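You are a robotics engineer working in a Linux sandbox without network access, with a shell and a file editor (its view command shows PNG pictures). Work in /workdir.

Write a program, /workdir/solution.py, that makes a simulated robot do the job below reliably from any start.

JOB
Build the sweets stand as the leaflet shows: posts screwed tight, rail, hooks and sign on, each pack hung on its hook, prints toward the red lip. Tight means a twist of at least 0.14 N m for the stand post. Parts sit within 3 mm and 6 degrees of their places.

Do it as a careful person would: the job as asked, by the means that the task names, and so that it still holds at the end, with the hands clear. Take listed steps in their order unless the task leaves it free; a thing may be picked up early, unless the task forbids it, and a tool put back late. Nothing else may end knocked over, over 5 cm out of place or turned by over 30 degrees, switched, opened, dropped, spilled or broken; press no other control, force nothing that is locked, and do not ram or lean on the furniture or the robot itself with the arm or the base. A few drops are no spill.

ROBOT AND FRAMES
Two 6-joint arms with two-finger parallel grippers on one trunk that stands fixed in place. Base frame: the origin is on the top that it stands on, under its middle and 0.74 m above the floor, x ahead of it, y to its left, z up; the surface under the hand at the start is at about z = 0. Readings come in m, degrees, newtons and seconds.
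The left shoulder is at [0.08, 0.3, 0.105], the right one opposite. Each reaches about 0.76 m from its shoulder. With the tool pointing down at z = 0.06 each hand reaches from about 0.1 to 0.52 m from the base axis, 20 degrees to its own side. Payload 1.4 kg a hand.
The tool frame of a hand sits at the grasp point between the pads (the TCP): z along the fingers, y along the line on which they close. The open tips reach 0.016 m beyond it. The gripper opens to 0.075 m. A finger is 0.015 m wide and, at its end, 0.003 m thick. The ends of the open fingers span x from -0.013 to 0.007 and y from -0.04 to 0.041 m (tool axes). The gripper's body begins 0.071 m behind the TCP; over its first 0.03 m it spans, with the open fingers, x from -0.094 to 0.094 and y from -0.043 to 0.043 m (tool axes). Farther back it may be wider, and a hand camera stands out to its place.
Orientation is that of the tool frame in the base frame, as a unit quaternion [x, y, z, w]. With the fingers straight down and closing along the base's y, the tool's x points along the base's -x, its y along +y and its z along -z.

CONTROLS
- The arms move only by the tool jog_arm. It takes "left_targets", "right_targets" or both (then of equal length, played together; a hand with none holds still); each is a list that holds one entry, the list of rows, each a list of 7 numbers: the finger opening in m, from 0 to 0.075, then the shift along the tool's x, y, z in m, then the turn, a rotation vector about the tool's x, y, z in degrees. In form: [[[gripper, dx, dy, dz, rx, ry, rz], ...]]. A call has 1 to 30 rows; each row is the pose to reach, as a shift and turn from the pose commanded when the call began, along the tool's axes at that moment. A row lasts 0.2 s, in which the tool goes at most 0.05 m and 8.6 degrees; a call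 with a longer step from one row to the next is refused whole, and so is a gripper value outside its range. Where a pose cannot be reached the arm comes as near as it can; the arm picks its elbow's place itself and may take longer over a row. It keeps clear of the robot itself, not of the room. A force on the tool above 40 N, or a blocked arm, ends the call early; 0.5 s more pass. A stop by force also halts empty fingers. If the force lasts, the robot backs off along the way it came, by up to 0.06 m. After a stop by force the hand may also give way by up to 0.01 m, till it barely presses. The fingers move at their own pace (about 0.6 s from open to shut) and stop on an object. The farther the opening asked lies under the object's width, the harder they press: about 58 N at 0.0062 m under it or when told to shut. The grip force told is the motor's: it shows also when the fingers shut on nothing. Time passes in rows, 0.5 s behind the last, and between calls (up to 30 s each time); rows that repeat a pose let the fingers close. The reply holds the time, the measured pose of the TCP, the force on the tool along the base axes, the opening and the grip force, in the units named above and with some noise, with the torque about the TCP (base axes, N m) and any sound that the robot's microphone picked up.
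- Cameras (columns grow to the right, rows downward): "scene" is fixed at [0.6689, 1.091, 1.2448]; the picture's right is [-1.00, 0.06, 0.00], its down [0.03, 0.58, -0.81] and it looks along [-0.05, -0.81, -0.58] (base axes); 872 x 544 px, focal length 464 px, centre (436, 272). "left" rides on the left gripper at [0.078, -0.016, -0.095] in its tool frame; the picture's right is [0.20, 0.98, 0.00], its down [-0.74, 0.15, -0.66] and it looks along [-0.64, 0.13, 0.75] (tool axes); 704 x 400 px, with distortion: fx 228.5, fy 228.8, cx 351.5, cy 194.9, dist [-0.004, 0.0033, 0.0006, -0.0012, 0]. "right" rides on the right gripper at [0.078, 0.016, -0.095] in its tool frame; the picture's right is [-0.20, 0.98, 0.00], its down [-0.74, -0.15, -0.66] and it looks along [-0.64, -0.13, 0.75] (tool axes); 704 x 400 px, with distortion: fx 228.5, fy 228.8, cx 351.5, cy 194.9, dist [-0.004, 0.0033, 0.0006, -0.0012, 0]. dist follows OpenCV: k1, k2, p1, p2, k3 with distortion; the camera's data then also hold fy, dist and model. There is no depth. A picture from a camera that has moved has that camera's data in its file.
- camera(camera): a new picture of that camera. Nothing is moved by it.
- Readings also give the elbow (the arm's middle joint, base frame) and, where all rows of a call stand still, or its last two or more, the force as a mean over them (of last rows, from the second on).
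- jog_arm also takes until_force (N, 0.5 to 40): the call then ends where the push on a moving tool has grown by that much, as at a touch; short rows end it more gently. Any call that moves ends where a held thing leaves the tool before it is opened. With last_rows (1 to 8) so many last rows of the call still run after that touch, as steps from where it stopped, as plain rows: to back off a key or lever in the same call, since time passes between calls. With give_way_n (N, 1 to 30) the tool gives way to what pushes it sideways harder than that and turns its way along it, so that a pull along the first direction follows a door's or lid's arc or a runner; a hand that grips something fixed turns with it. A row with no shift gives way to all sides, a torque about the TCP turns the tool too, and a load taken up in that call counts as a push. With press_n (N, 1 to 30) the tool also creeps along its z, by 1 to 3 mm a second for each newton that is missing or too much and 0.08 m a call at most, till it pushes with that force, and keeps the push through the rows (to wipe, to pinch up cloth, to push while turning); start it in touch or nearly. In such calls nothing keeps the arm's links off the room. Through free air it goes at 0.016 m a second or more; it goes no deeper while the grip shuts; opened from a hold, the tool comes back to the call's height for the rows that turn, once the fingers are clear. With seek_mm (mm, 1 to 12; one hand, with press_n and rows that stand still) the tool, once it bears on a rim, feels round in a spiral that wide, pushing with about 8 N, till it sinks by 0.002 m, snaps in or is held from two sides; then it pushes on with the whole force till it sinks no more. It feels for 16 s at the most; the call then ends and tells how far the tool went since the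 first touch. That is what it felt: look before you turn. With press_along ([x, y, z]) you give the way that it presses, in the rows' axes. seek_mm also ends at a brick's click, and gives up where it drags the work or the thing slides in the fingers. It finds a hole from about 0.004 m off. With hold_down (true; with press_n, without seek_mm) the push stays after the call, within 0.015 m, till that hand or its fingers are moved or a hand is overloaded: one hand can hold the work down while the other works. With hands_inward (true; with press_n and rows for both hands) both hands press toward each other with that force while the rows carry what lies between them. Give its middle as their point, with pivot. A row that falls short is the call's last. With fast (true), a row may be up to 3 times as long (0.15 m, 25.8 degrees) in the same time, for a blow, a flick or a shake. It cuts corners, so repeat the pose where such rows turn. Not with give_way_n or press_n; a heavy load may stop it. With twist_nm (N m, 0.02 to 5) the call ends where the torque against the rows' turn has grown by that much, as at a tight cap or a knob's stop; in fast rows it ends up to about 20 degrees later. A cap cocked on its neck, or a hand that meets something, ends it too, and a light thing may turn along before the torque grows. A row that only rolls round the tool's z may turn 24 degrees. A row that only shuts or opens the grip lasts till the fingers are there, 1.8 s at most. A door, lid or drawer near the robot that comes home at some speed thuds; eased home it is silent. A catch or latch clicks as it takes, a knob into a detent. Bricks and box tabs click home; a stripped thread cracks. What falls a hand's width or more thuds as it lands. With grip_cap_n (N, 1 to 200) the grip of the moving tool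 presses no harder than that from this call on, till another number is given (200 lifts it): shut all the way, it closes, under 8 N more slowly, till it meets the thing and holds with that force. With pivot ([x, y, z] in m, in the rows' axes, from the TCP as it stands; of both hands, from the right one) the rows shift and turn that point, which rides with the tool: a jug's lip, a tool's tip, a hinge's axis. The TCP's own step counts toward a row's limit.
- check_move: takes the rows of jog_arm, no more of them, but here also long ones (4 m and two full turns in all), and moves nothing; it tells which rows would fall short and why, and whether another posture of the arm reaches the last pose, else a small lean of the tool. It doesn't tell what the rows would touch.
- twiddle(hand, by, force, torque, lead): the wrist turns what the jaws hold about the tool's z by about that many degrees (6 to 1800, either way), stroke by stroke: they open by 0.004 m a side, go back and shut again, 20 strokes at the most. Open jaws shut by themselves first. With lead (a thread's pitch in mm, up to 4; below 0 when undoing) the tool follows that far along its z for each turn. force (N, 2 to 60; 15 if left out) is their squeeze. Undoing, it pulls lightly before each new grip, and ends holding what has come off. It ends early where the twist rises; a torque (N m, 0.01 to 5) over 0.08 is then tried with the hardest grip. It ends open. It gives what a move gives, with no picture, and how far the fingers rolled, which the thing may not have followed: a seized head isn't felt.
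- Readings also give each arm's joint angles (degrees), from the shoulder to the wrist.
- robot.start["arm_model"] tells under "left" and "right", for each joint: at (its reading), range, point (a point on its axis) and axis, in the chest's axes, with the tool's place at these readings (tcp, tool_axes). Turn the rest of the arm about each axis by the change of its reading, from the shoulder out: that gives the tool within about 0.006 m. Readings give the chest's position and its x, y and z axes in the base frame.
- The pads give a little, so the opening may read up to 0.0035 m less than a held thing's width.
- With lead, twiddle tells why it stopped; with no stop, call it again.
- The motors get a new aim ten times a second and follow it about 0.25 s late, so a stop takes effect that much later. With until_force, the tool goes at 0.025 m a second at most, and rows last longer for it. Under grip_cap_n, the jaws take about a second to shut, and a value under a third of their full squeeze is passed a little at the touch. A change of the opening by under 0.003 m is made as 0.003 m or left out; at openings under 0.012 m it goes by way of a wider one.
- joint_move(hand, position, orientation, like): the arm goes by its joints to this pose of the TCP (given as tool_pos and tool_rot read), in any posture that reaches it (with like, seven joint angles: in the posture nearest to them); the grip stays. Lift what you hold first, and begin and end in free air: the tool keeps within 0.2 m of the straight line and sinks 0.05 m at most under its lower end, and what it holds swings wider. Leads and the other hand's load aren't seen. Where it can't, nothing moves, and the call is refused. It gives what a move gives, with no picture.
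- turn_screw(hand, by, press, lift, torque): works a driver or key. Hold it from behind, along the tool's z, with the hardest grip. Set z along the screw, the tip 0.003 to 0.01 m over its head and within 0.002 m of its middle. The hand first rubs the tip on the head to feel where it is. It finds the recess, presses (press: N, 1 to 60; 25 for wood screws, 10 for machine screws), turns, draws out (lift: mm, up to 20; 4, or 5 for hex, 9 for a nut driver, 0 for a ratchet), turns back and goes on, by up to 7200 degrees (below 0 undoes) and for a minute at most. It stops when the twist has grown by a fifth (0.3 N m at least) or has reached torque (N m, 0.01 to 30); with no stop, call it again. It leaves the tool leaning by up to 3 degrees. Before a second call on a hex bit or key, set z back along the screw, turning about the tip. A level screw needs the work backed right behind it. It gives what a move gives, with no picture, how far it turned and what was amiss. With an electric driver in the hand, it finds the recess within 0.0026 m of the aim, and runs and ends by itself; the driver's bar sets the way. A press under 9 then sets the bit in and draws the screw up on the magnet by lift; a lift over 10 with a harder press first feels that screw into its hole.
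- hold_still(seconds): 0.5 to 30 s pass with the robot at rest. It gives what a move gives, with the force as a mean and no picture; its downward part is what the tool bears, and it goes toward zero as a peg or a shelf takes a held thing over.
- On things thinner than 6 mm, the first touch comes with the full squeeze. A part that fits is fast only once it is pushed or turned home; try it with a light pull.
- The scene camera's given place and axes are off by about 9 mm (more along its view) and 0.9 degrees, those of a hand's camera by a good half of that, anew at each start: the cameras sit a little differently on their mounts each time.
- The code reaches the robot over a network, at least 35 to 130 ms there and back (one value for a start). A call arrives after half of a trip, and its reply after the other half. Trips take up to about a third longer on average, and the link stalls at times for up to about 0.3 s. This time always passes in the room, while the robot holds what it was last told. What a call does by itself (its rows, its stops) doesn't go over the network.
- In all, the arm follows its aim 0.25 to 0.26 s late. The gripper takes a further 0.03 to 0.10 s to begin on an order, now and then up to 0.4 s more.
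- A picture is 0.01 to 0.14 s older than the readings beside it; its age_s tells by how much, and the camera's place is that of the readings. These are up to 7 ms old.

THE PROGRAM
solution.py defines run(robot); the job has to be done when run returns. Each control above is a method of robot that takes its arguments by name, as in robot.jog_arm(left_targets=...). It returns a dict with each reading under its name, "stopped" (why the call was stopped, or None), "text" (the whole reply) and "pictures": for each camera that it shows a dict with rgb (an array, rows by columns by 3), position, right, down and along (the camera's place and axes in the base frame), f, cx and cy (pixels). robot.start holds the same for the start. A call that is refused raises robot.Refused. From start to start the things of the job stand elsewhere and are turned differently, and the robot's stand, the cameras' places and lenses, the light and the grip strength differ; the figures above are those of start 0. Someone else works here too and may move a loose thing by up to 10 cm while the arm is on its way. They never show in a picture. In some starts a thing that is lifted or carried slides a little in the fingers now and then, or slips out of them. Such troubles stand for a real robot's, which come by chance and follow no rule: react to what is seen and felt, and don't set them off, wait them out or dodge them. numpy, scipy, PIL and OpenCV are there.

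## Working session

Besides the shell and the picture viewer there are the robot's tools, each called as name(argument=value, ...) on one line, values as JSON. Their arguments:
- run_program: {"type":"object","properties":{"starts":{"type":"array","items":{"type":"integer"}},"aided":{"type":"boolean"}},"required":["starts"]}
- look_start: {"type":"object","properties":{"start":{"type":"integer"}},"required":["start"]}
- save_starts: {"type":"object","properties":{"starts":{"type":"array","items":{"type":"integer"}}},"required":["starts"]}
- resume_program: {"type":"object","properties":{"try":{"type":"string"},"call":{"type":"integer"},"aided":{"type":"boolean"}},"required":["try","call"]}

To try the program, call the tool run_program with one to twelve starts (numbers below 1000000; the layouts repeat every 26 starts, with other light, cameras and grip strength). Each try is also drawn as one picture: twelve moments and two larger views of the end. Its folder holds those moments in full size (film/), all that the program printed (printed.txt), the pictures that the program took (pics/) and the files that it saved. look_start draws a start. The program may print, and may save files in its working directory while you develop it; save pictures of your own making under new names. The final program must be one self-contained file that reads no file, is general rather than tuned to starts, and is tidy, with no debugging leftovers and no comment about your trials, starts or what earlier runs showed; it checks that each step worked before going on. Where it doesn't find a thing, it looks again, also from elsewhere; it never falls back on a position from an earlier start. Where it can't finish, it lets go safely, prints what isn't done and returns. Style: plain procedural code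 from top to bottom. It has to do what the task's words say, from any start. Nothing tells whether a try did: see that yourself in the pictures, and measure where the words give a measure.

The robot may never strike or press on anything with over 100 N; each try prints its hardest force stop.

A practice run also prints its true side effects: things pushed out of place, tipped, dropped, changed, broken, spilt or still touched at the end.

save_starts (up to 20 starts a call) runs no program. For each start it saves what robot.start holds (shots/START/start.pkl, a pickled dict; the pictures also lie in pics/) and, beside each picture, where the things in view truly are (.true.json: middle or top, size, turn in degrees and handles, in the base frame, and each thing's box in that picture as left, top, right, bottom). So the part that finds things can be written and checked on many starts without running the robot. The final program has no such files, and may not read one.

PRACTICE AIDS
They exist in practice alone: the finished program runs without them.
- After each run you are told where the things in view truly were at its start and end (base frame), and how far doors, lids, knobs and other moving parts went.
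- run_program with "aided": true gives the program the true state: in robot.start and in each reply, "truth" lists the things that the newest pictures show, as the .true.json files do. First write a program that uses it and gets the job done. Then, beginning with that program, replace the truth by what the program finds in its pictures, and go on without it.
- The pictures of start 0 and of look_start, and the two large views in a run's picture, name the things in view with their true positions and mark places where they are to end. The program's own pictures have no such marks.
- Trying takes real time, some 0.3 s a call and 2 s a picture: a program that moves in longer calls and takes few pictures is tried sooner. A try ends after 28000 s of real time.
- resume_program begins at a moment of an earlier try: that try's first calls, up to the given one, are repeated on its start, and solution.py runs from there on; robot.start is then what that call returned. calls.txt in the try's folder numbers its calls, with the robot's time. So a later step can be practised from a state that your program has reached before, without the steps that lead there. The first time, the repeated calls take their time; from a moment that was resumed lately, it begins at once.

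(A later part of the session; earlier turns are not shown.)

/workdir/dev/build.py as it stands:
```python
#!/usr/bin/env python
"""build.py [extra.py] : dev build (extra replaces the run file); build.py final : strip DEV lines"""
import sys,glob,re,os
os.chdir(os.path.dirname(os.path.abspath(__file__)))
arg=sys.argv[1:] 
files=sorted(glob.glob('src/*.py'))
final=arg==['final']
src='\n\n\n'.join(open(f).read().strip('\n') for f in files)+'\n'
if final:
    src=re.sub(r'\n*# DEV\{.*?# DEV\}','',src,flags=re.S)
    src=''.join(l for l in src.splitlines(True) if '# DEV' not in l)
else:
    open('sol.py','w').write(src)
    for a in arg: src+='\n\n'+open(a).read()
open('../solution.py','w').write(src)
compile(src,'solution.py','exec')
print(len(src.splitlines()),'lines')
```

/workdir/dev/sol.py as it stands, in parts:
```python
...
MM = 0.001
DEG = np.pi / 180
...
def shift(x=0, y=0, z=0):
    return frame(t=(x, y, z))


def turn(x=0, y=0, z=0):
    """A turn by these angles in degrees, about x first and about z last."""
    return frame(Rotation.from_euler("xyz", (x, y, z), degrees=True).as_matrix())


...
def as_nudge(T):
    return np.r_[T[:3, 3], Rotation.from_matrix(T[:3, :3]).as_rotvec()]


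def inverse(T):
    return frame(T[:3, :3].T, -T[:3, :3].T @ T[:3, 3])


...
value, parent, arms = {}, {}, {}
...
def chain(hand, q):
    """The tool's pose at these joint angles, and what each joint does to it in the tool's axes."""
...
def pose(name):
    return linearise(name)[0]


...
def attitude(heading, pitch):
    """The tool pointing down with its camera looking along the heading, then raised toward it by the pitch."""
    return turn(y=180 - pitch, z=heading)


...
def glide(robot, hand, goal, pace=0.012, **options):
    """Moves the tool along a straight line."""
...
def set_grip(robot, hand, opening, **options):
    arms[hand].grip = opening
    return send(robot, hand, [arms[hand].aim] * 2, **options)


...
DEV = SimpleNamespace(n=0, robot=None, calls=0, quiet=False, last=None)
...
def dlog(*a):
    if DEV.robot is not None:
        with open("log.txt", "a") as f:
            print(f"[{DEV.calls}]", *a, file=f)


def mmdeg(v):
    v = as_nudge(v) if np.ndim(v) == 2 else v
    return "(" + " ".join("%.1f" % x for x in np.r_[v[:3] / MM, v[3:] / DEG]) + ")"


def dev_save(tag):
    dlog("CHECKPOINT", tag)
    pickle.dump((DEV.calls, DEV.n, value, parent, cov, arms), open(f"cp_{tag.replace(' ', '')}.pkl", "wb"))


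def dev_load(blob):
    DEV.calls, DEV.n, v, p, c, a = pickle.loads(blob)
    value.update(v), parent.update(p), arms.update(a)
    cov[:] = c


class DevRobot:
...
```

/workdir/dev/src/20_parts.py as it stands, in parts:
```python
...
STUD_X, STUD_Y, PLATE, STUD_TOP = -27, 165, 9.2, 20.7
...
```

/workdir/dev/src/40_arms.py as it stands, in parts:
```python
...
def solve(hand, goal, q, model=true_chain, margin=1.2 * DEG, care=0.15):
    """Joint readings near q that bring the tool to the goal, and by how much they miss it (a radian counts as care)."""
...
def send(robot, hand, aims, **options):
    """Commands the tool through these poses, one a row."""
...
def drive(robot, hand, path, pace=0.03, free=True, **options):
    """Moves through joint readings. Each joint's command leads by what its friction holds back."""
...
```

View /workdir/v/a.png

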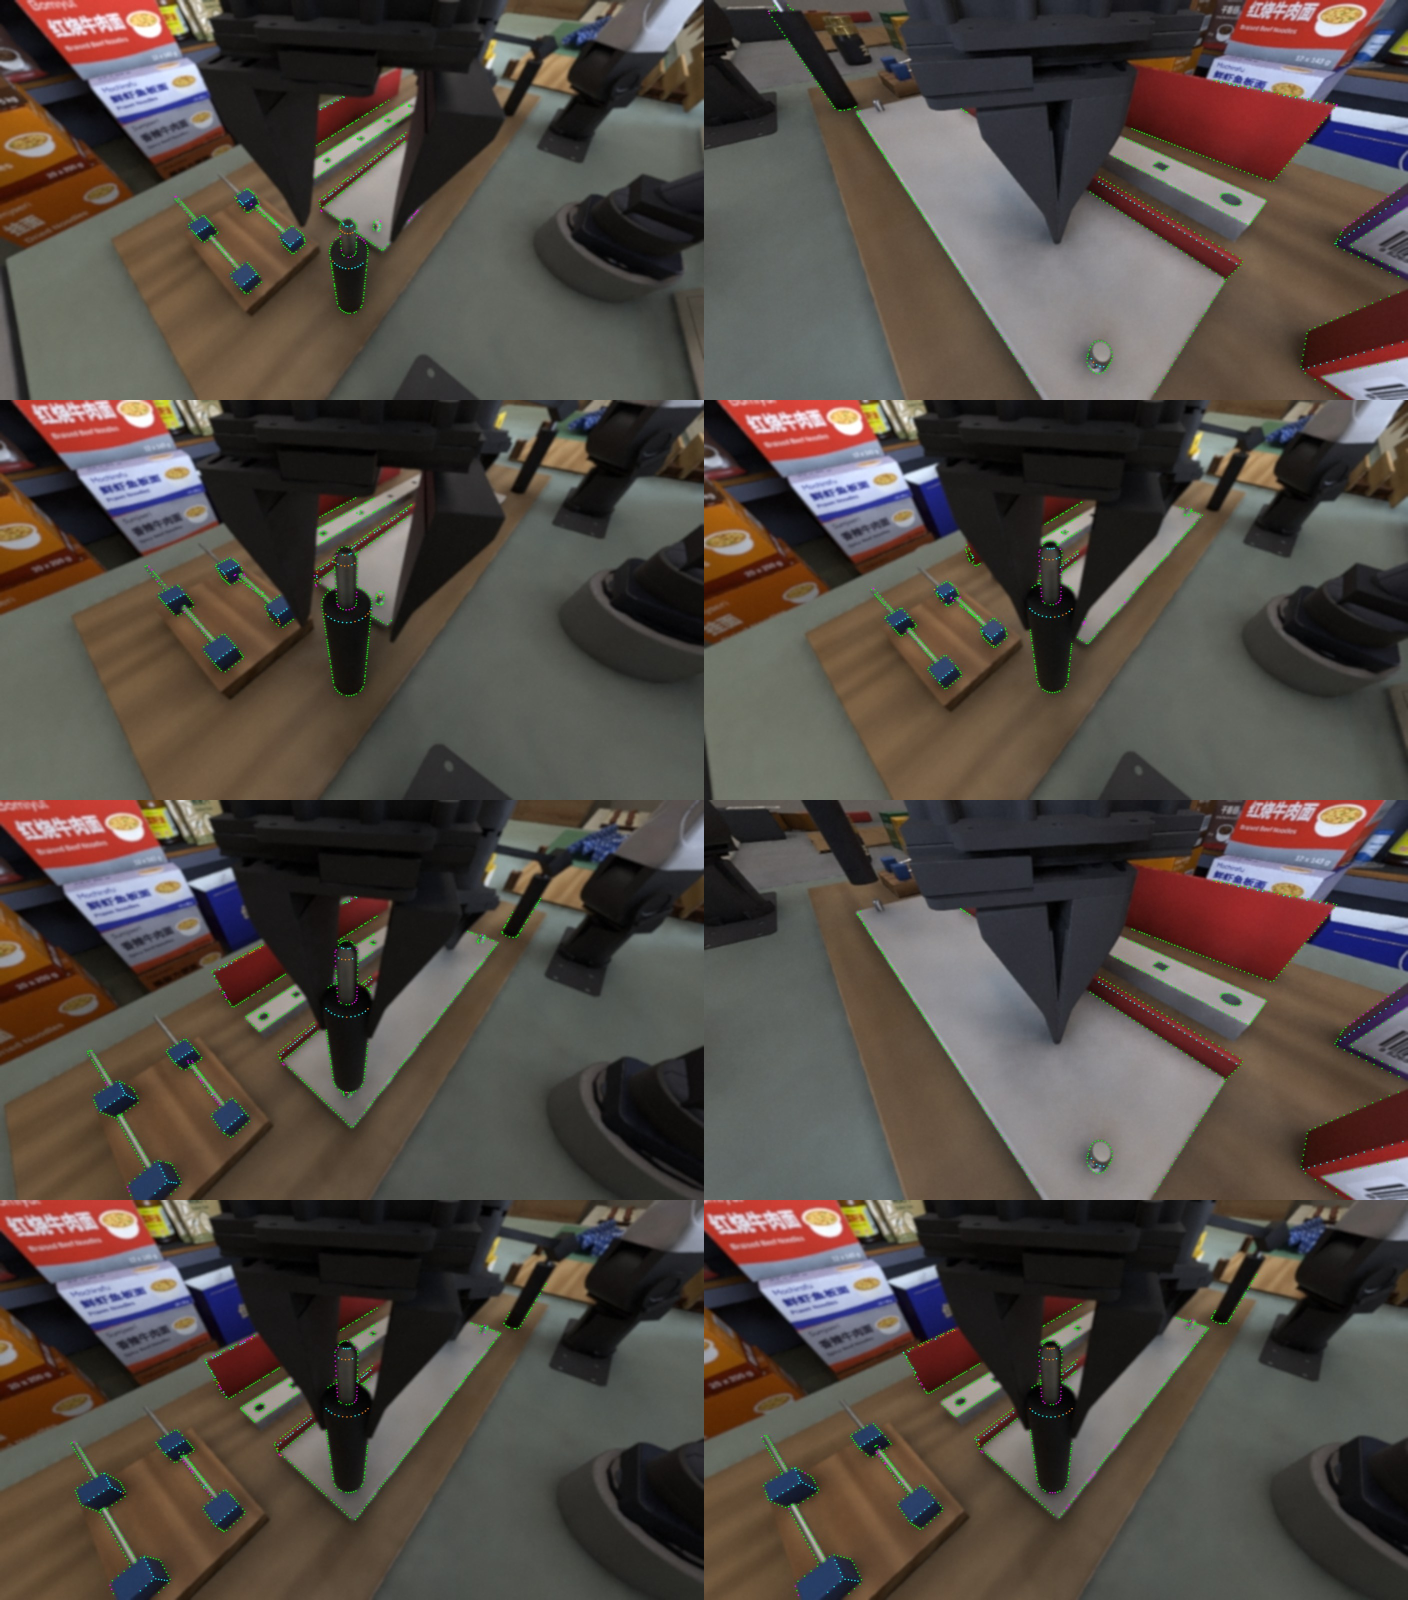

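```bash
cd /workdir/dev; cat > e2.py <<'E'
def run(robot):
    dev_load(open('/workdir/runs/016_start1/cp_on.pkl','rb').read());robot=DevRobot(robot)
    hand,other='left','right';name='post 1';arm=arms[hand]
    def err():
        X=inverse(pose('foot'))@pose(hand);return mmdeg(np.r_[X[:3,3]-np.array([STUD_X,STUD_Y,STUD_TOP])*MM,np.cross([0,0,-1],X[:3,2])])+' h%.0f'%(np.arctan2(-X[1,0],-X[0,0])/DEG)+' F'+str(arm.force)+' T'+str(DEV.last['left_wrist_torque'] if DEV.last and 'left_force' in DEV.last else '')
    z0=(inverse(pose('foot'))@pose(hand))[2,3]
    def at(h,z): return pose('foot')@shift(STUD_X*MM,STUD_Y*MM,z)@attitude(h,0)
    def roll(a,b,z,**k):
        q=arm.q;way=[]
        for h in np.linspace(a,b,int(abs(a-b)/6.5)+2)[1:]:
            q=solve(hand,at(h,z),q)[0];way.append(q)
        return drive(robot,hand,way,**k)
    h=-60
    for stroke in range(12):
        while h>-160:
            r=roll(h,h-25,z0-.001,free=False,twist_nm=.1);h-=25;dlog(stroke,err())
            if r['stopped']: break
        if r['stopped']: print(r['text']);break
        set_grip(robot,hand,.045);roll(h,15,z0);h=15;glide(robot,hand,at(h,z0));dlog('open',err());set_grip(robot,hand,0);dlog('shut',err())
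    dev_save('seated')
    for i in range(10):
        X=inverse(pose('foot'))@pose(hand);h=np.arctan2(-X[1,0],-X[0,0])/DEG
        r=send(robot,hand,[arm.aim@turn(z=1)]*3);dlog('fine',err())
        if abs(r['left_wrist_torque'][2])>.25: break
    set_grip(robot,hand,.045)
    robot.camera(camera=hand)
E
./build.py e2.py
```

```text
1063 lines
```

resume_program(try="016_start1", call=62, aided=true)

```text
start 1: the program ran to its end; ended at 233 s after 79 calls; force stops 0; side effects: stand foot is still touched; picture: runs/017_start1/film.png
truly, at the start (base frame, m): hook rail middle [0.325, -0.034, 0.016], turned 89.0 degrees; header sign middle [0.4, -0.034, 0.037], turned 91.0 degrees; display hook middle [0.362, 0.211, 0.028], turned 90.0 degrees; haw flakes pack middle [0.27, -0.279, 0.056], turned 94.0 degrees; display hook middle [0.362, 0.266, 0.028], turned 90.0 degrees; mint drops pack middle [0.355, -0.369, 0.056], turned 87.0 degrees; display hook middle [0.277, 0.211, 0.028], turned 90.0 degrees; ginger candy pack middle [0.27, -0.369, 0.056], turned 92.0 degrees; display hook middle [0.277, 0.266, 0.028], turned 90.0 degrees; plum candy pack middle [0.355, -0.279, 0.056], turned 85.0 degrees; stand post middle [0.17, -0.279, 0.072], turned 90.0 degrees; stand post middle [0.17, 0.211, 0.072], turned 90.0 degrees; hook block middle [0.293, 0.238, 0.017], turned 90.0 degrees; spice box middle [0.355, 0.517, 0.035], turned 87.0 degrees; sesame paste jar middle [0.235, 0.52, 0.033], turned 94.0 degrees; sweets stand board middle [0.285, -0.034, 0.004], turned 90.0 degrees
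truly, at the end (base frame, m): hook rail middle [0.325, -0.034, 0.016], turned 89.0 degrees; header sign middle [0.4, -0.034, 0.037], turned 91.0 degrees; display hook middle [0.363, 0.211, 0.028], turned 90.0 degrees; haw flakes pack middle [0.27, -0.279, 0.056], turned 94.0 degrees; display hook middle [0.363, 0.266, 0.028], turned 90.0 degrees; mint drops pack middle [0.355, -0.369, 0.056], turned 87.0 degrees; display hook middle [0.278, 0.211, 0.028], turned 90.0 degrees; ginger candy pack middle [0.27, -0.369, 0.056], turned 92.0 degrees; display hook middle [0.278, 0.266, 0.028], turned 90.0 degrees; plum candy pack middle [0.355, -0.279, 0.056], turned 85.0 degrees; stand post middle [0.17, -0.279, 0.072], turned 90.0 degrees; stand post middle [0.198, 0.131, 0.082], turned 97.0 degrees; stand foot middle [0.225, -0.034, 0.019], turned 90.0 degrees; sweets stand board middle [0.285, -0.034, 0.004], turned 90.0 degrees; hook block middle [0.293, 0.239, 0.017], turned 90.0 degrees; sweets stand leaflet middle [-0.162, 0.189, 0.145], turned 96.0 degrees
time: 220.0
left_tool_pos: [0.1978, 0.1274, 0.1078]
left_tool_rot: [0.661, 0.751, -0.014, 0.008]
left_force: [-0.2, 1.1, -0.1]
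left_wrist_torque: [0.01, 0.34, -0.07]
left_width: 0.0246
left_finger_force: 55.5
left_joint angles: [55.6, -3.8, 0.0, 111.9, 70.6, 88.6, -27.1]
left_elbow: [0.062, 0.298, 0.3681]
right_tool_pos: [0.2278, -0.1517, 0.034]
right_tool_rot: [-0.496, 0.868, 0.019, 0.009]
right_force: [1.2, 1.6, 13.8]
right_still pressing with: 12
right_wrist_torque: [-0.08, 0.0, 0.06]
right_width: 0.0
right_finger_force: 42.5
right_joint angles: [43.2, 1.2, 0.0, 124.4, 52.9, 88.1, -16.3]
right_elbow: [0.078, -0.2829, 0.3689]
left joints allow a turn about the tool's z of: [90.0, -160.0]
chest position: [-0.0001, -0.0, 0.1049]
chest axes: [[1.0, 0.0, 0.0001], [0.0, 1.0, -0.0001], [-0.0001, 0.0001, 1.0]]
stopped in row 4 (left hand): the torque grew by the amount asked; the commanded pose is now the measured one
```

```bash
cd /workdir/runs/017_start1; cat log.txt | cut -c1-260; tail -18 calls.txt | cut -c1-150
```

```text
[63] jog_arm {'twist_nm': 0.1} None {'time': 83.2, "left joints allow a turn about the tool's z of": [90.0, -160.0]}
[63] 0 (-1.0 0.0 81.0 -0.5 -0.2 -0.0) h-85 F[ 1.5 -0.1 -1.5] T[0.04, 0.02, 0.03]
[64] jog_arm {'twist_nm': 0.1} None {'time': 85.1, "left joints allow a turn about the tool's z of": [60.0, -190.0]}
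[64] 0 (-0.5 0.1 80.8 -0.4 0.1 0.0) h-110 F[ 1.2 -1.6  0. ] T[-0.27, -0.21, 0.1]
[65] jog_arm {'twist_nm': 0.1} None {'time': 87.5, "left joints allow a turn about the tool's z of": [40.0, -210.0]}
[65] 0 (-0.9 -0.2 80.7 -0.3 0.2 0.0) h-135 F[ 2.4 -1.   1.2] T[0.02, 0.3, 0.1]
[66] jog_arm {'twist_nm': 0.1} None {'time': 89.5, "left joints allow a turn about the tool's z of": [10.0, -240.0]}
[66] 0 (-0.3 0.3 80.6 -0.1 0.3 0.0) h-160 F[ 1.  -1.6  0. ] T[-0.18, 0.01, 0.05]
[69] open (-0.4 -0.4 79.8 0.1 0.2 0.0) h15 F[-0.9  1.1 -0.8] T[0.02, -0.01, -0.02]
[70] shut (-0.5 0.1 80.0 0.4 0.4 0.0) h15 F[-3.5  1.9  0.4] T[-0.26, -0.22, -0.01]
[71] jog_arm {'twist_nm': 0.1} None {'time': 100.8, "left joints allow a turn about the tool's z of": [160.0, -90.0]}
[71] 1 (-0.5 -0.2 79.8 0.1 0.2 0.0) h-9 F[-3.3  3.6  0.5] T[-0.1, -0.19, 0.06]
[72] jog_arm {'twist_nm': 0.1} None {'time': 102.4, "left joints allow a turn about the tool's z of": [140.0, -110.0]}
[72] 1 (-0.5 -0.1 79.7 0.1 0.0 0.0) h-35 F[-2.3  2.5 -1. ] T[-0.19, -0.13, 0.08]
[73] jog_arm {'twist_nm': 0.1} None {'time': 104.0, "left joints allow a turn about the tool's z of": [110.0, -140.0]}
[73] 1 (-0.6 -0.2 79.7 -0.0 0.2 0.0) h-60 F[ 1.4 -2.3  1.1] T[0.16, -0.05, 0.08]
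[74] jog_arm {'twist_nm': 0.1} None {'time': 105.9, "left joints allow a turn about the tool's z of": [90.0, -160.0]}
[74] 1 (-0.8 0.1 79.6 -0.3 0.1 0.0) h-85 F[ 1.4 -2.2  0.2] T[0.2, -0.13, 0.06]
[75] jog_arm {'twist_nm': 0.1} None {'time': 107.9, "left joints allow a turn about the tool's z of": [60.0, -190.0]}
[75] 1 (-0.8 -0.2 79.6 -0.2 0.1 0.0) h-110 F[ 2.5 -1.8 -0.9] T[-0.21, 0.09, 0.07]
[76] jog_arm {'twist_nm': 0.1} None {'time': 109.9, "left joints allow a turn about the tool's z of": [40.0, -210.0]}
[76] 1 (-0.9 -0.2 79.5 -0.1 0.3 0.0) h-135 F[ 3.2 -1.7  1. ] T[-0.15, 0.27, 0.07]
[77] jog_arm {'twist_nm': 0.1} None {'time': 111.4, "left joints allow a turn about the tool's z of": [10.0, -240.0]}
[77] 1 (-0.7 0.1 79.3 -0.3 0.1 0.0) h-160 F[ 0.9 -0.6  0.4] T[0.13, 0.13, 0.0]
[80] open (-0.1 -0.3 80.0 0.1 -0.0 0.0) h15 F[-0.9  0.   0.2] T[0.02, 0.04, 0.03]
[81] shut (-0.4 0.5 78.7 0.4 0.5 0.0) h15 F[-0.6 -0.5 -0.8] T[0.11, -0.09, -0.03]
[82] jog_arm {'twist_nm': 0.1} None {'time': 122.8, "left joints allow a turn about the tool's z of": [160.0, -90.0]}
[82] 2 (-1.2 0.1 78.6 0.2 0.5 0.0) h-9 F[-1.4  2.1  0.3] T[-0.08, -0.08, 0.04]
[83] jog_arm {'twist_nm': 0.1} None {'time': 124.4, "left joints allow a turn about the tool's z of": [140.0, -110.0]}
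[83] 2 (-0.8 0.5 78.8 0.4 0.3 0.0) h-34 F[-2.2  1.5 -1. ] T[0.15, -0.07, 0.0]
[84] jog_arm {'twist_nm': 0.1} None {'time': 127.0, "left joints allow a turn about the tool's z of": [110.0, -140.0]}
[84] 2 (-1.0 0.2 79.0 0.0 0.3 0.0) h-59 F[ 1.4 -2.9  0.3] T[0.1, -0.02, 0.08]
[85] jog_arm {'twist_nm': 0.1} None {'time': 128.5, "left joints allow a turn about the tool's z of": [90.0, -160.0]}
[85] 2 (-0.3 0.8 78.8 0.1 0.2 0.0) h-85 F[ 2.4 -4.7  0.5] T[0.13, -0.06, 0.1]
[86] jog_arm {'twist_nm': 0.1} None {'time': 130.1, "left joints allow a turn about the tool's z of": [60.0, -190.0]}
[86] 2 (-0.6 1.0 78.9 0.0 0.3 0.0) h-110 F[ 1.5 -1.4  0. ] T[0.21, 0.03, 0.09]
[87] jog_arm {'twist_nm': 0.1} None {'time': 131.7, "left joints allow a turn about the tool's z of": [40.0, -210.0]}
[87] 2 (-0.3 0.5 78.7 -0.0 0.3 0.0) h-135 F[ 0.6 -2.5 -0.6] T[0.19, -0.02, 0.04]
[88] jog_arm {'twist_nm': 0.1} None {'time': 133.2, "left joints allow a turn about the tool's z of": [10.0, -240.0]}
[88] 2 (0.0 0.7 78.6 0.1 0.1 0.0) h-160 F[ 1.7 -1.7  0.4] T[0.12, 0.27, 0.05]
[91] open (-0.3 -0.5 79.0 0.3 0.4 0.0) h15 F[ 0.1  0.4 -1.2] T[-0.01, 0.02, -0.03]
[92] shut (-0.6 0.1 79.2 0.5 0.4 0.0) h15 F[0.2 0.8 0.7] T[-0.05, -0.02, 0.0]
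[93] jog_arm {'twist_nm': 0.1} None {'time': 145.0, "left joints allow a turn about the tool's z of": [160.0, -90.0]}
[93] 3 (-0.7 0.1 79.1 -0.0 0.4 0.0) h-9 F[-0.9  0.4 -0.5] T[0.38, 0.1, 0.0]
[94] jog_arm {'twist_nm': 0.1} None {'time': 148.0, "left joints allow a turn about the tool's z of": [140.0, -110.0]}
[94] 3 (-0.6 -0.2 78.7 0.3 0.1 0.0) h-34 F[0.3 1.6 1.9] T[-0.19, -0.07, 0.09]
[95] jog_arm {'twist_nm': 0.1} None {'time': 150.3, "left joints allow a turn about the tool's z of": [110.0, -140.0]}
[95] 3 (-0.7 -0.1 78.9 -0.0 0.2 0.0) h-59 F[ 2.6 -2.5  0.6] T[0.26, 0.04, 0.01]
[96] jog_arm {'twist_nm': 0.1} None {'time': 152.0, "left joints allow a turn about the tool's z of": [90.0, -160.0]}
[96] 3 (-0.7 0.4 79.0 0.2 0.4 0.0) h-84 F[ 0.7 -1.8  0.5] T[0.2, -0.2, 0.06]
[97] jog_arm {'twist_nm': 0.1} None {'time': 153.9, "left joints allow a turn about the tool's z of": [60.0, -190.0]}
[97] 3 (-1.0 -0.0 78.7 -0.0 0.1 0.0) h-110 F[ 2.2 -1.7  0.3] T[0.08, 0.21, 0.06]
[98] jog_arm {'twist_nm': 0.1} None {'time': 155.5, "left joints allow a turn about the tool's z of": [40.0, -210.0]}
[98] 3 (-0.8 0.1 78.6 -0.2 0.1 0.0) h-135 F[ 1.  -2.6 -0.1] T[0.29, 0.05, 0.03]
[99] jog_arm {'twist_nm': 0.1} None {'time': 157.1, "left joints allow a turn about the tool's z of": [10.0, -240.0]}
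[99] 3 (-0.1 0.7 78.4 -0.0 0.3 0.0) h-160 F[ 1.1 -1.7 -0.2] T[-0.04, 0.04, 0.03]
[102] open (-0.4 0.0 79.6 0.3 0.4 0.0) h15 F[-1.2  1.6 -0.5] T[-0.01, 0.03, -0.02]
[103] shut (-0.3 0.2 79.6 0.3 0.2 0.0) h15 F[ 0.5  1.2 -0.2] T[-0.23, -0.05, 0.0]
[104] jog_arm {'twist_nm': 0.1} None {'time': 168.4, "left joints allow a turn about the tool's z of": [160.0, -90.0]}
[104] 4 (-0.3 0.1 79.5 0.1 0.4 0.0) h-10 F[-2.3  3.1 -0.6] T[-0.17, -0.19, 0.1]
[105] jog_arm {'twist_nm': 0.1} None {'time': 170.0, "left joints allow a turn about the tool's z of": [140.0, -110.0]}
[105] 4 (-0.3 -0.1 79.4 0.1 0.0 0.0) h-35 F[-0.1  1.6  0.6] T[0.14, 0.17, 0.04]
[106] jog_arm {'twist_nm': 0.1} None {'time': 171.6, "left joints allow a turn about the tool's z of": [110.0, -140.0]}
[106] 4 (-0.4 -0.2 79.3 -0.0 0.0 0.0) h-60 F[ 3.  -3.1  1.2] T[0.22, 0.23, 0.05]
[107] jog_arm {'twist_nm': 0.1} None {'time': 173.9, "left joints allow a turn about the tool's z of": [90.0, -160.0]}
[107] 4 (-0.6 0.1 79.3 -0.2 0.1 0.0) h-85 F[ 1.8 -1.6  1.4] T[0.07, 0.14, 0.07]
[108] jog_arm {'twist_nm': 0.1} None {'time': 175.5, "left joints allow a turn about the tool's z of": [60.0, -190.0]}
[108] 4 (-0.5 -0.1 79.2 -0.1 0.3 0.0) h-110 F[ 0.5 -2.8  0.2] T[0.06, -0.11, 0.06]
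[109] jog_arm {'twist_nm': 0.1} None {'time': 177.5, "left joints allow a turn about the tool's z of": [40.0, -210.0]}
[109] 4 (-0.4 0.0 79.1 -0.2 0.5 0.0) h-135 F[ 0.3 -2.6  1.3] T[0.11, -0.13, 0.04]
[110] jog_arm {'twist_nm': 0.1} None {'time': 179.0, "left joints allow a turn about the tool's z of": [10.0, -240.0]}
[110] 4 (-0.5 0.6 79.1 -0.3 0.3 0.0) h-160 F[ 1.  -3.  -0.4] T[0.28, 0.28, 0.05]
[113] open (-0.8 -0.2 79.1 0.2 0.2 0.0) h15 F[-1.3  1.4 -1. ] T[0.05, 0.01, -0.06]
[114] shut (-1.2 -0.1 79.2 0.3 0.4 0.0) h15 F[-2.3  2.8  0.4] T[-0.38, -0.16, 0.03]
[115] jog_arm {'twist_nm': 0.1} None {'time': 190.8, "left joints allow a turn about the tool's z of": [160.0, -90.0]}
[115] 5 (-1.3 0.1 79.1 0.2 0.6 0.0) h-10 F[-1.3  2.3  0. ] T[0.07, 0.11, 0.05]
[116] jog_arm {'twist_nm': 0.1} None {'time': 192.8, "left joints allow a turn about the tool's z of": [140.0, -110.0]}
[116] 5 (-1.0 0.6 78.9 0.4 0.4 0.0) h-34 F[-2.2  2.8  0.9] T[-0.12, -0.12, 0.09]
[117] jog_arm {'twist_nm': 0.1} None {'time': 194.8, "left joints allow a turn about the tool's z of": [110.0, -140.0]}
[117] 5 (-0.8 0.7 79.0 0.4 0.2 0.0) h-60 F[ 2.1 -1.3  0.3] T[-0.02, -0.01, 0.05]
[118] jog_arm {'twist_nm': 0.1} None {'time': 196.3, "left joints allow a turn about the tool's z of": [90.0, -160.0]}
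[118] 5 (-0.6 0.9 78.9 0.1 0.2 0.0) h-84 F[ 2.8 -1.9  0.2] T[0.06, -0.07, 0.08]
[119] jog_arm {'twist_nm': 0.1} None {'time': 198.3, "left joints allow a turn about the tool's z of": [60.0, -190.0]}
[119] 5 (-0.5 0.8 78.9 0.1 0.2 0.0) h-109 F[1.8 0.3 0.6] T[0.04, 0.18, 0.02]
[120] jog_arm {'twist_nm': 0.1} None {'time': 199.8, "left joints allow a turn about the tool's z of": [40.0, -210.0]}
[120] 5 (0.1 0.3 78.8 0.3 0.2 0.0) h-134 F[ 1.3 -0.3 -0.5] T[-0.23, -0.09, 0.1]
[121] jog_arm {'twist_nm': 0.1} None {'time': 201.6, "left joints allow a turn about the tool's z of": [10.0, -240.0]}
[121] 5 (0.8 1.0 78.7 0.1 0.3 0.0) h-160 F[ 0.9 -3.  -2. ] T[0.02, -0.03, 0.05]
[124] open (-0.7 -0.4 80.0 0.3 0.2 0.0) h15 F[-1.4  1.2 -0.3] T[-0.06, 0.02, 0.01]
[125] shut (-0.8 0.1 80.0 0.3 0.4 0.0) h15 F[ 0.   1.8 -0.1] T[-0.11, -0.01, -0.02]
[126] jog_arm {'twist_nm': 0.1} None {'time': 213.4, "left joints allow a turn about the tool's z of": [160.0, -90.0]}
[126] 6 (-0.7 0.1 79.8 0.2 0.1 0.0) h-10 F[0.  2.1 0.8] T[0.05, 0.08, 0.04]
[127] jog_arm {'twist_nm': 0.1} None {'time': 215.8, "left joints allow a turn about the tool's z of": [140.0, -110.0]}
[127] 6 (-0.5 0.2 79.9 0.1 0.3 0.0) h-34 F[-0.7  1.3  1.9] T[0.17, -0.05, 0.03]
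[128] jog_arm {'twist_nm': 0.1} None {'time': 217.9, "left joints allow a turn about the tool's z of": [110.0, -140.0]}
[128] 6 (-0.3 0.5 80.0 0.1 0.1 0.0) h-59 F[ 2.8 -3.2  1. ] T[0.21, 0.06, 0.04]
[129] jog_arm {'twist_nm': 0.1} stopped in row 4 (left hand): the torque grew by the amount asked; the commanded pose is now the measured one {'time': 220.0, "left joints allow a turn about the tool's z of": [90.0, -160.0], 'stopped in row 4 (left hand)': 'the
[129] 6 (-0.2 0.9 79.9 -0.0 -0.1 -0.0) h-81 F[-0.2  1.1 -0.1] T[0.01, 0.34, -0.07]
[129] CHECKPOINT seated
[130] fine (-0.6 0.4 79.6 -0.0 -0.1 -0.0) h-81 F[ 0.6  0.5 -0.9] T[0.0, 0.21, 0.09]
[131] fine (-0.6 0.3 79.6 -0.0 -0.1 -0.0) h-81 F[ 0.7 -1.6 -0.6] T[0.05, 0.11, 0.08]
[132] fine (-0.6 0.3 79.6 -0.1 -0.0 -0.0) h-82 F[ 0.7  0.  -0.2] T[0.04, -0.02, 0.16]
[133] fine (-0.6 0.2 79.6 -0.0 0.1 0.0) h-82 F[ 0.  -0.5  0.9] T[-0.01, -0.16, 0.16]
[134] fine (-0.6 0.2 79.6 -0.1 0.0 0.0) h-83 F[-0.7  0.3 -0.5] T[-0.04, -0.32, 0.16]
[135] fine (-0.6 0.2 79.6 0.1 0.0 0.0) h-84 F[ 0.3 -1.  -0.3] T[-0.08, -0.3, 0.24]
[136] fine (-0.6 0.2 79.7 0.2 0.3 0.0) h-85 F[-0.1 -0.9 -0.1] T[-0.04, -0.35, 0.24]
[137] fine (-0.7 0.1 79.8 0.3 0.0 0.0) h-86 F[ 1.  -0.2  0.9] T[-0.1, -0.03, 0.19]
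[138] fine (-0.5 0.2 79.7 0.2 0.1 0.0) h-87 F[ 0.   0.1 -1.3] T[-0.03, -0.31, 0.23]
[139] fine (-0.6 0.2 79.7 0.3 0.1 0.0) h-88 F[ 0.8 -0.6  0.3] T[-0.03, -0.05, 0.24]
124 209.9 s jog_arm
125 211.0 s jog_arm
126 213.4 s jog_arm
127 215.8 s jog_arm
128 217.9 s jog_arm
129 220.0 s jog_arm
130 221.2 s jog_arm
131 222.3 s jog_arm
132 223.5 s jog_arm
133 224.7 s jog_arm
134 225.8 s jog_arm
135 226.9 s jog_arm
136 228.1 s jog_arm
137 229.2 s jog_arm
138 230.4 s jog_arm
139 231.6 s jog_arm
140 232.7 s jog_arm
141 232.8 s camera
```

```bash
cd /workdir/dev; cat > e3.py <<'E'
def run(robot):
    dev_load(open('/workdir/runs/017_start1/cp_seated.pkl','rb').read());robot=DevRobot(robot)
    hand='left';arm=arms[hand];arm.aim=chain(hand,arm.q)[0];T0=arm.aim
    for i in range(26):
        r=send(robot,hand,[arm.aim@turn(z=2)]*8);
        print('%.1f %.2f'%(as_nudge(inverse(T0)@chain(hand,arm.q)[0])[5]/DEG,r['left_wrist_torque'][2]),[l for l in r['text'].splitlines() if not l.startswith(('left','right','time','chest'))] or '',end='; ')
        if 'crack' in r['text']: break
    set_grip(robot,hand,.045)
E
./build.py e3.py
```

```text
1045 lines
```

resume_program(try="017_start1", call=129, aided=true)

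```text
start 1: the program ran to its end; ended at 277 s after 27 calls; force stops 0; side effects: stand foot is still touched; picture: runs/018_start1/film.png
truly, at the start (base frame, m): hook rail middle [0.325, -0.034, 0.016], turned 89.0 degrees; header sign middle [0.4, -0.034, 0.037], turned 91.0 degrees; display hook middle [0.362, 0.211, 0.028], turned 90.0 degrees; haw flakes pack middle [0.27, -0.279, 0.056], turned 94.0 degrees; display hook middle [0.362, 0.266, 0.028], turned 90.0 degrees; mint drops pack middle [0.355, -0.369, 0.056], turned 87.0 degrees; display hook middle [0.277, 0.211, 0.028], turned 90.0 degrees; ginger candy pack middle [0.27, -0.369, 0.056], turned 92.0 degrees; display hook middle [0.277, 0.266, 0.028], turned 90.0 degrees; plum candy pack middle [0.355, -0.279, 0.056], turned 85.0 degrees; stand post middle [0.17, -0.279, 0.072], turned 90.0 degrees; stand post middle [0.17, 0.211, 0.072], turned 90.0 degrees; hook block middle [0.293, 0.238, 0.017], turned 90.0 degrees; spice box middle [0.355, 0.517, 0.035], turned 87.0 degrees; sesame paste jar middle [0.235, 0.52, 0.033], turned 94.0 degrees; sweets stand board middle [0.285, -0.034, 0.004], turned 90.0 degrees
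truly, at the end (base frame, m): hook rail middle [0.326, -0.034, 0.016], turned 89.0 degrees; header sign middle [0.4, -0.034, 0.037], turned 91.0 degrees; display hook middle [0.363, 0.211, 0.028], turned 90.0 degrees; haw flakes pack middle [0.27, -0.279, 0.056], turned 94.0 degrees; display hook middle [0.363, 0.266, 0.028], turned 90.0 degrees; mint drops pack middle [0.355, -0.369, 0.056], turned 87.0 degrees; display hook middle [0.278, 0.211, 0.028], turned 90.0 degrees; ginger candy pack middle [0.27, -0.369, 0.056], turned 92.0 degrees; display hook middle [0.278, 0.266, 0.028], turned 90.0 degrees; plum candy pack middle [0.355, -0.279, 0.056], turned 85.0 degrees; stand post middle [0.17, -0.279, 0.072], turned 90.0 degrees; stand post middle [0.198, 0.131, 0.082], turned 90.0 degrees; stand foot middle [0.225, -0.034, 0.019], turned 90.0 degrees; sweets stand board middle [0.286, -0.034, 0.004], turned 90.0 degrees; hook block middle [0.293, 0.239, 0.017], turned 90.0 degrees; sweets stand leaflet middle [-0.162, 0.189, 0.145], turned 96.0 degrees
0.4 0.07 ; 1.5 0.22 ; 3.2 0.21 ; 5.3 0.25 ; 7.3 0.24 ; 9.2 0.24 ; 10.8 0.26 ; 13.0 0.23 ; 14.5 0.33 ; 15.3 0.56 ; 17.6 0.52 ; 19.3 0.48 ; 21.1 0.54 ; 22.5 0.65 ; 24.8 0.61 ; 27.5 0.52 ; 29.9 0.46 ; 32.2 0.40 ; 33.9 0.46 ; 35.8 0.47 ; 37.3 0.51 ; 38.7 0.61 ; 41.0 0.57 ; 42.8 0.60 ; 45.2 0.49 ; 47.8 0.48 ;
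```

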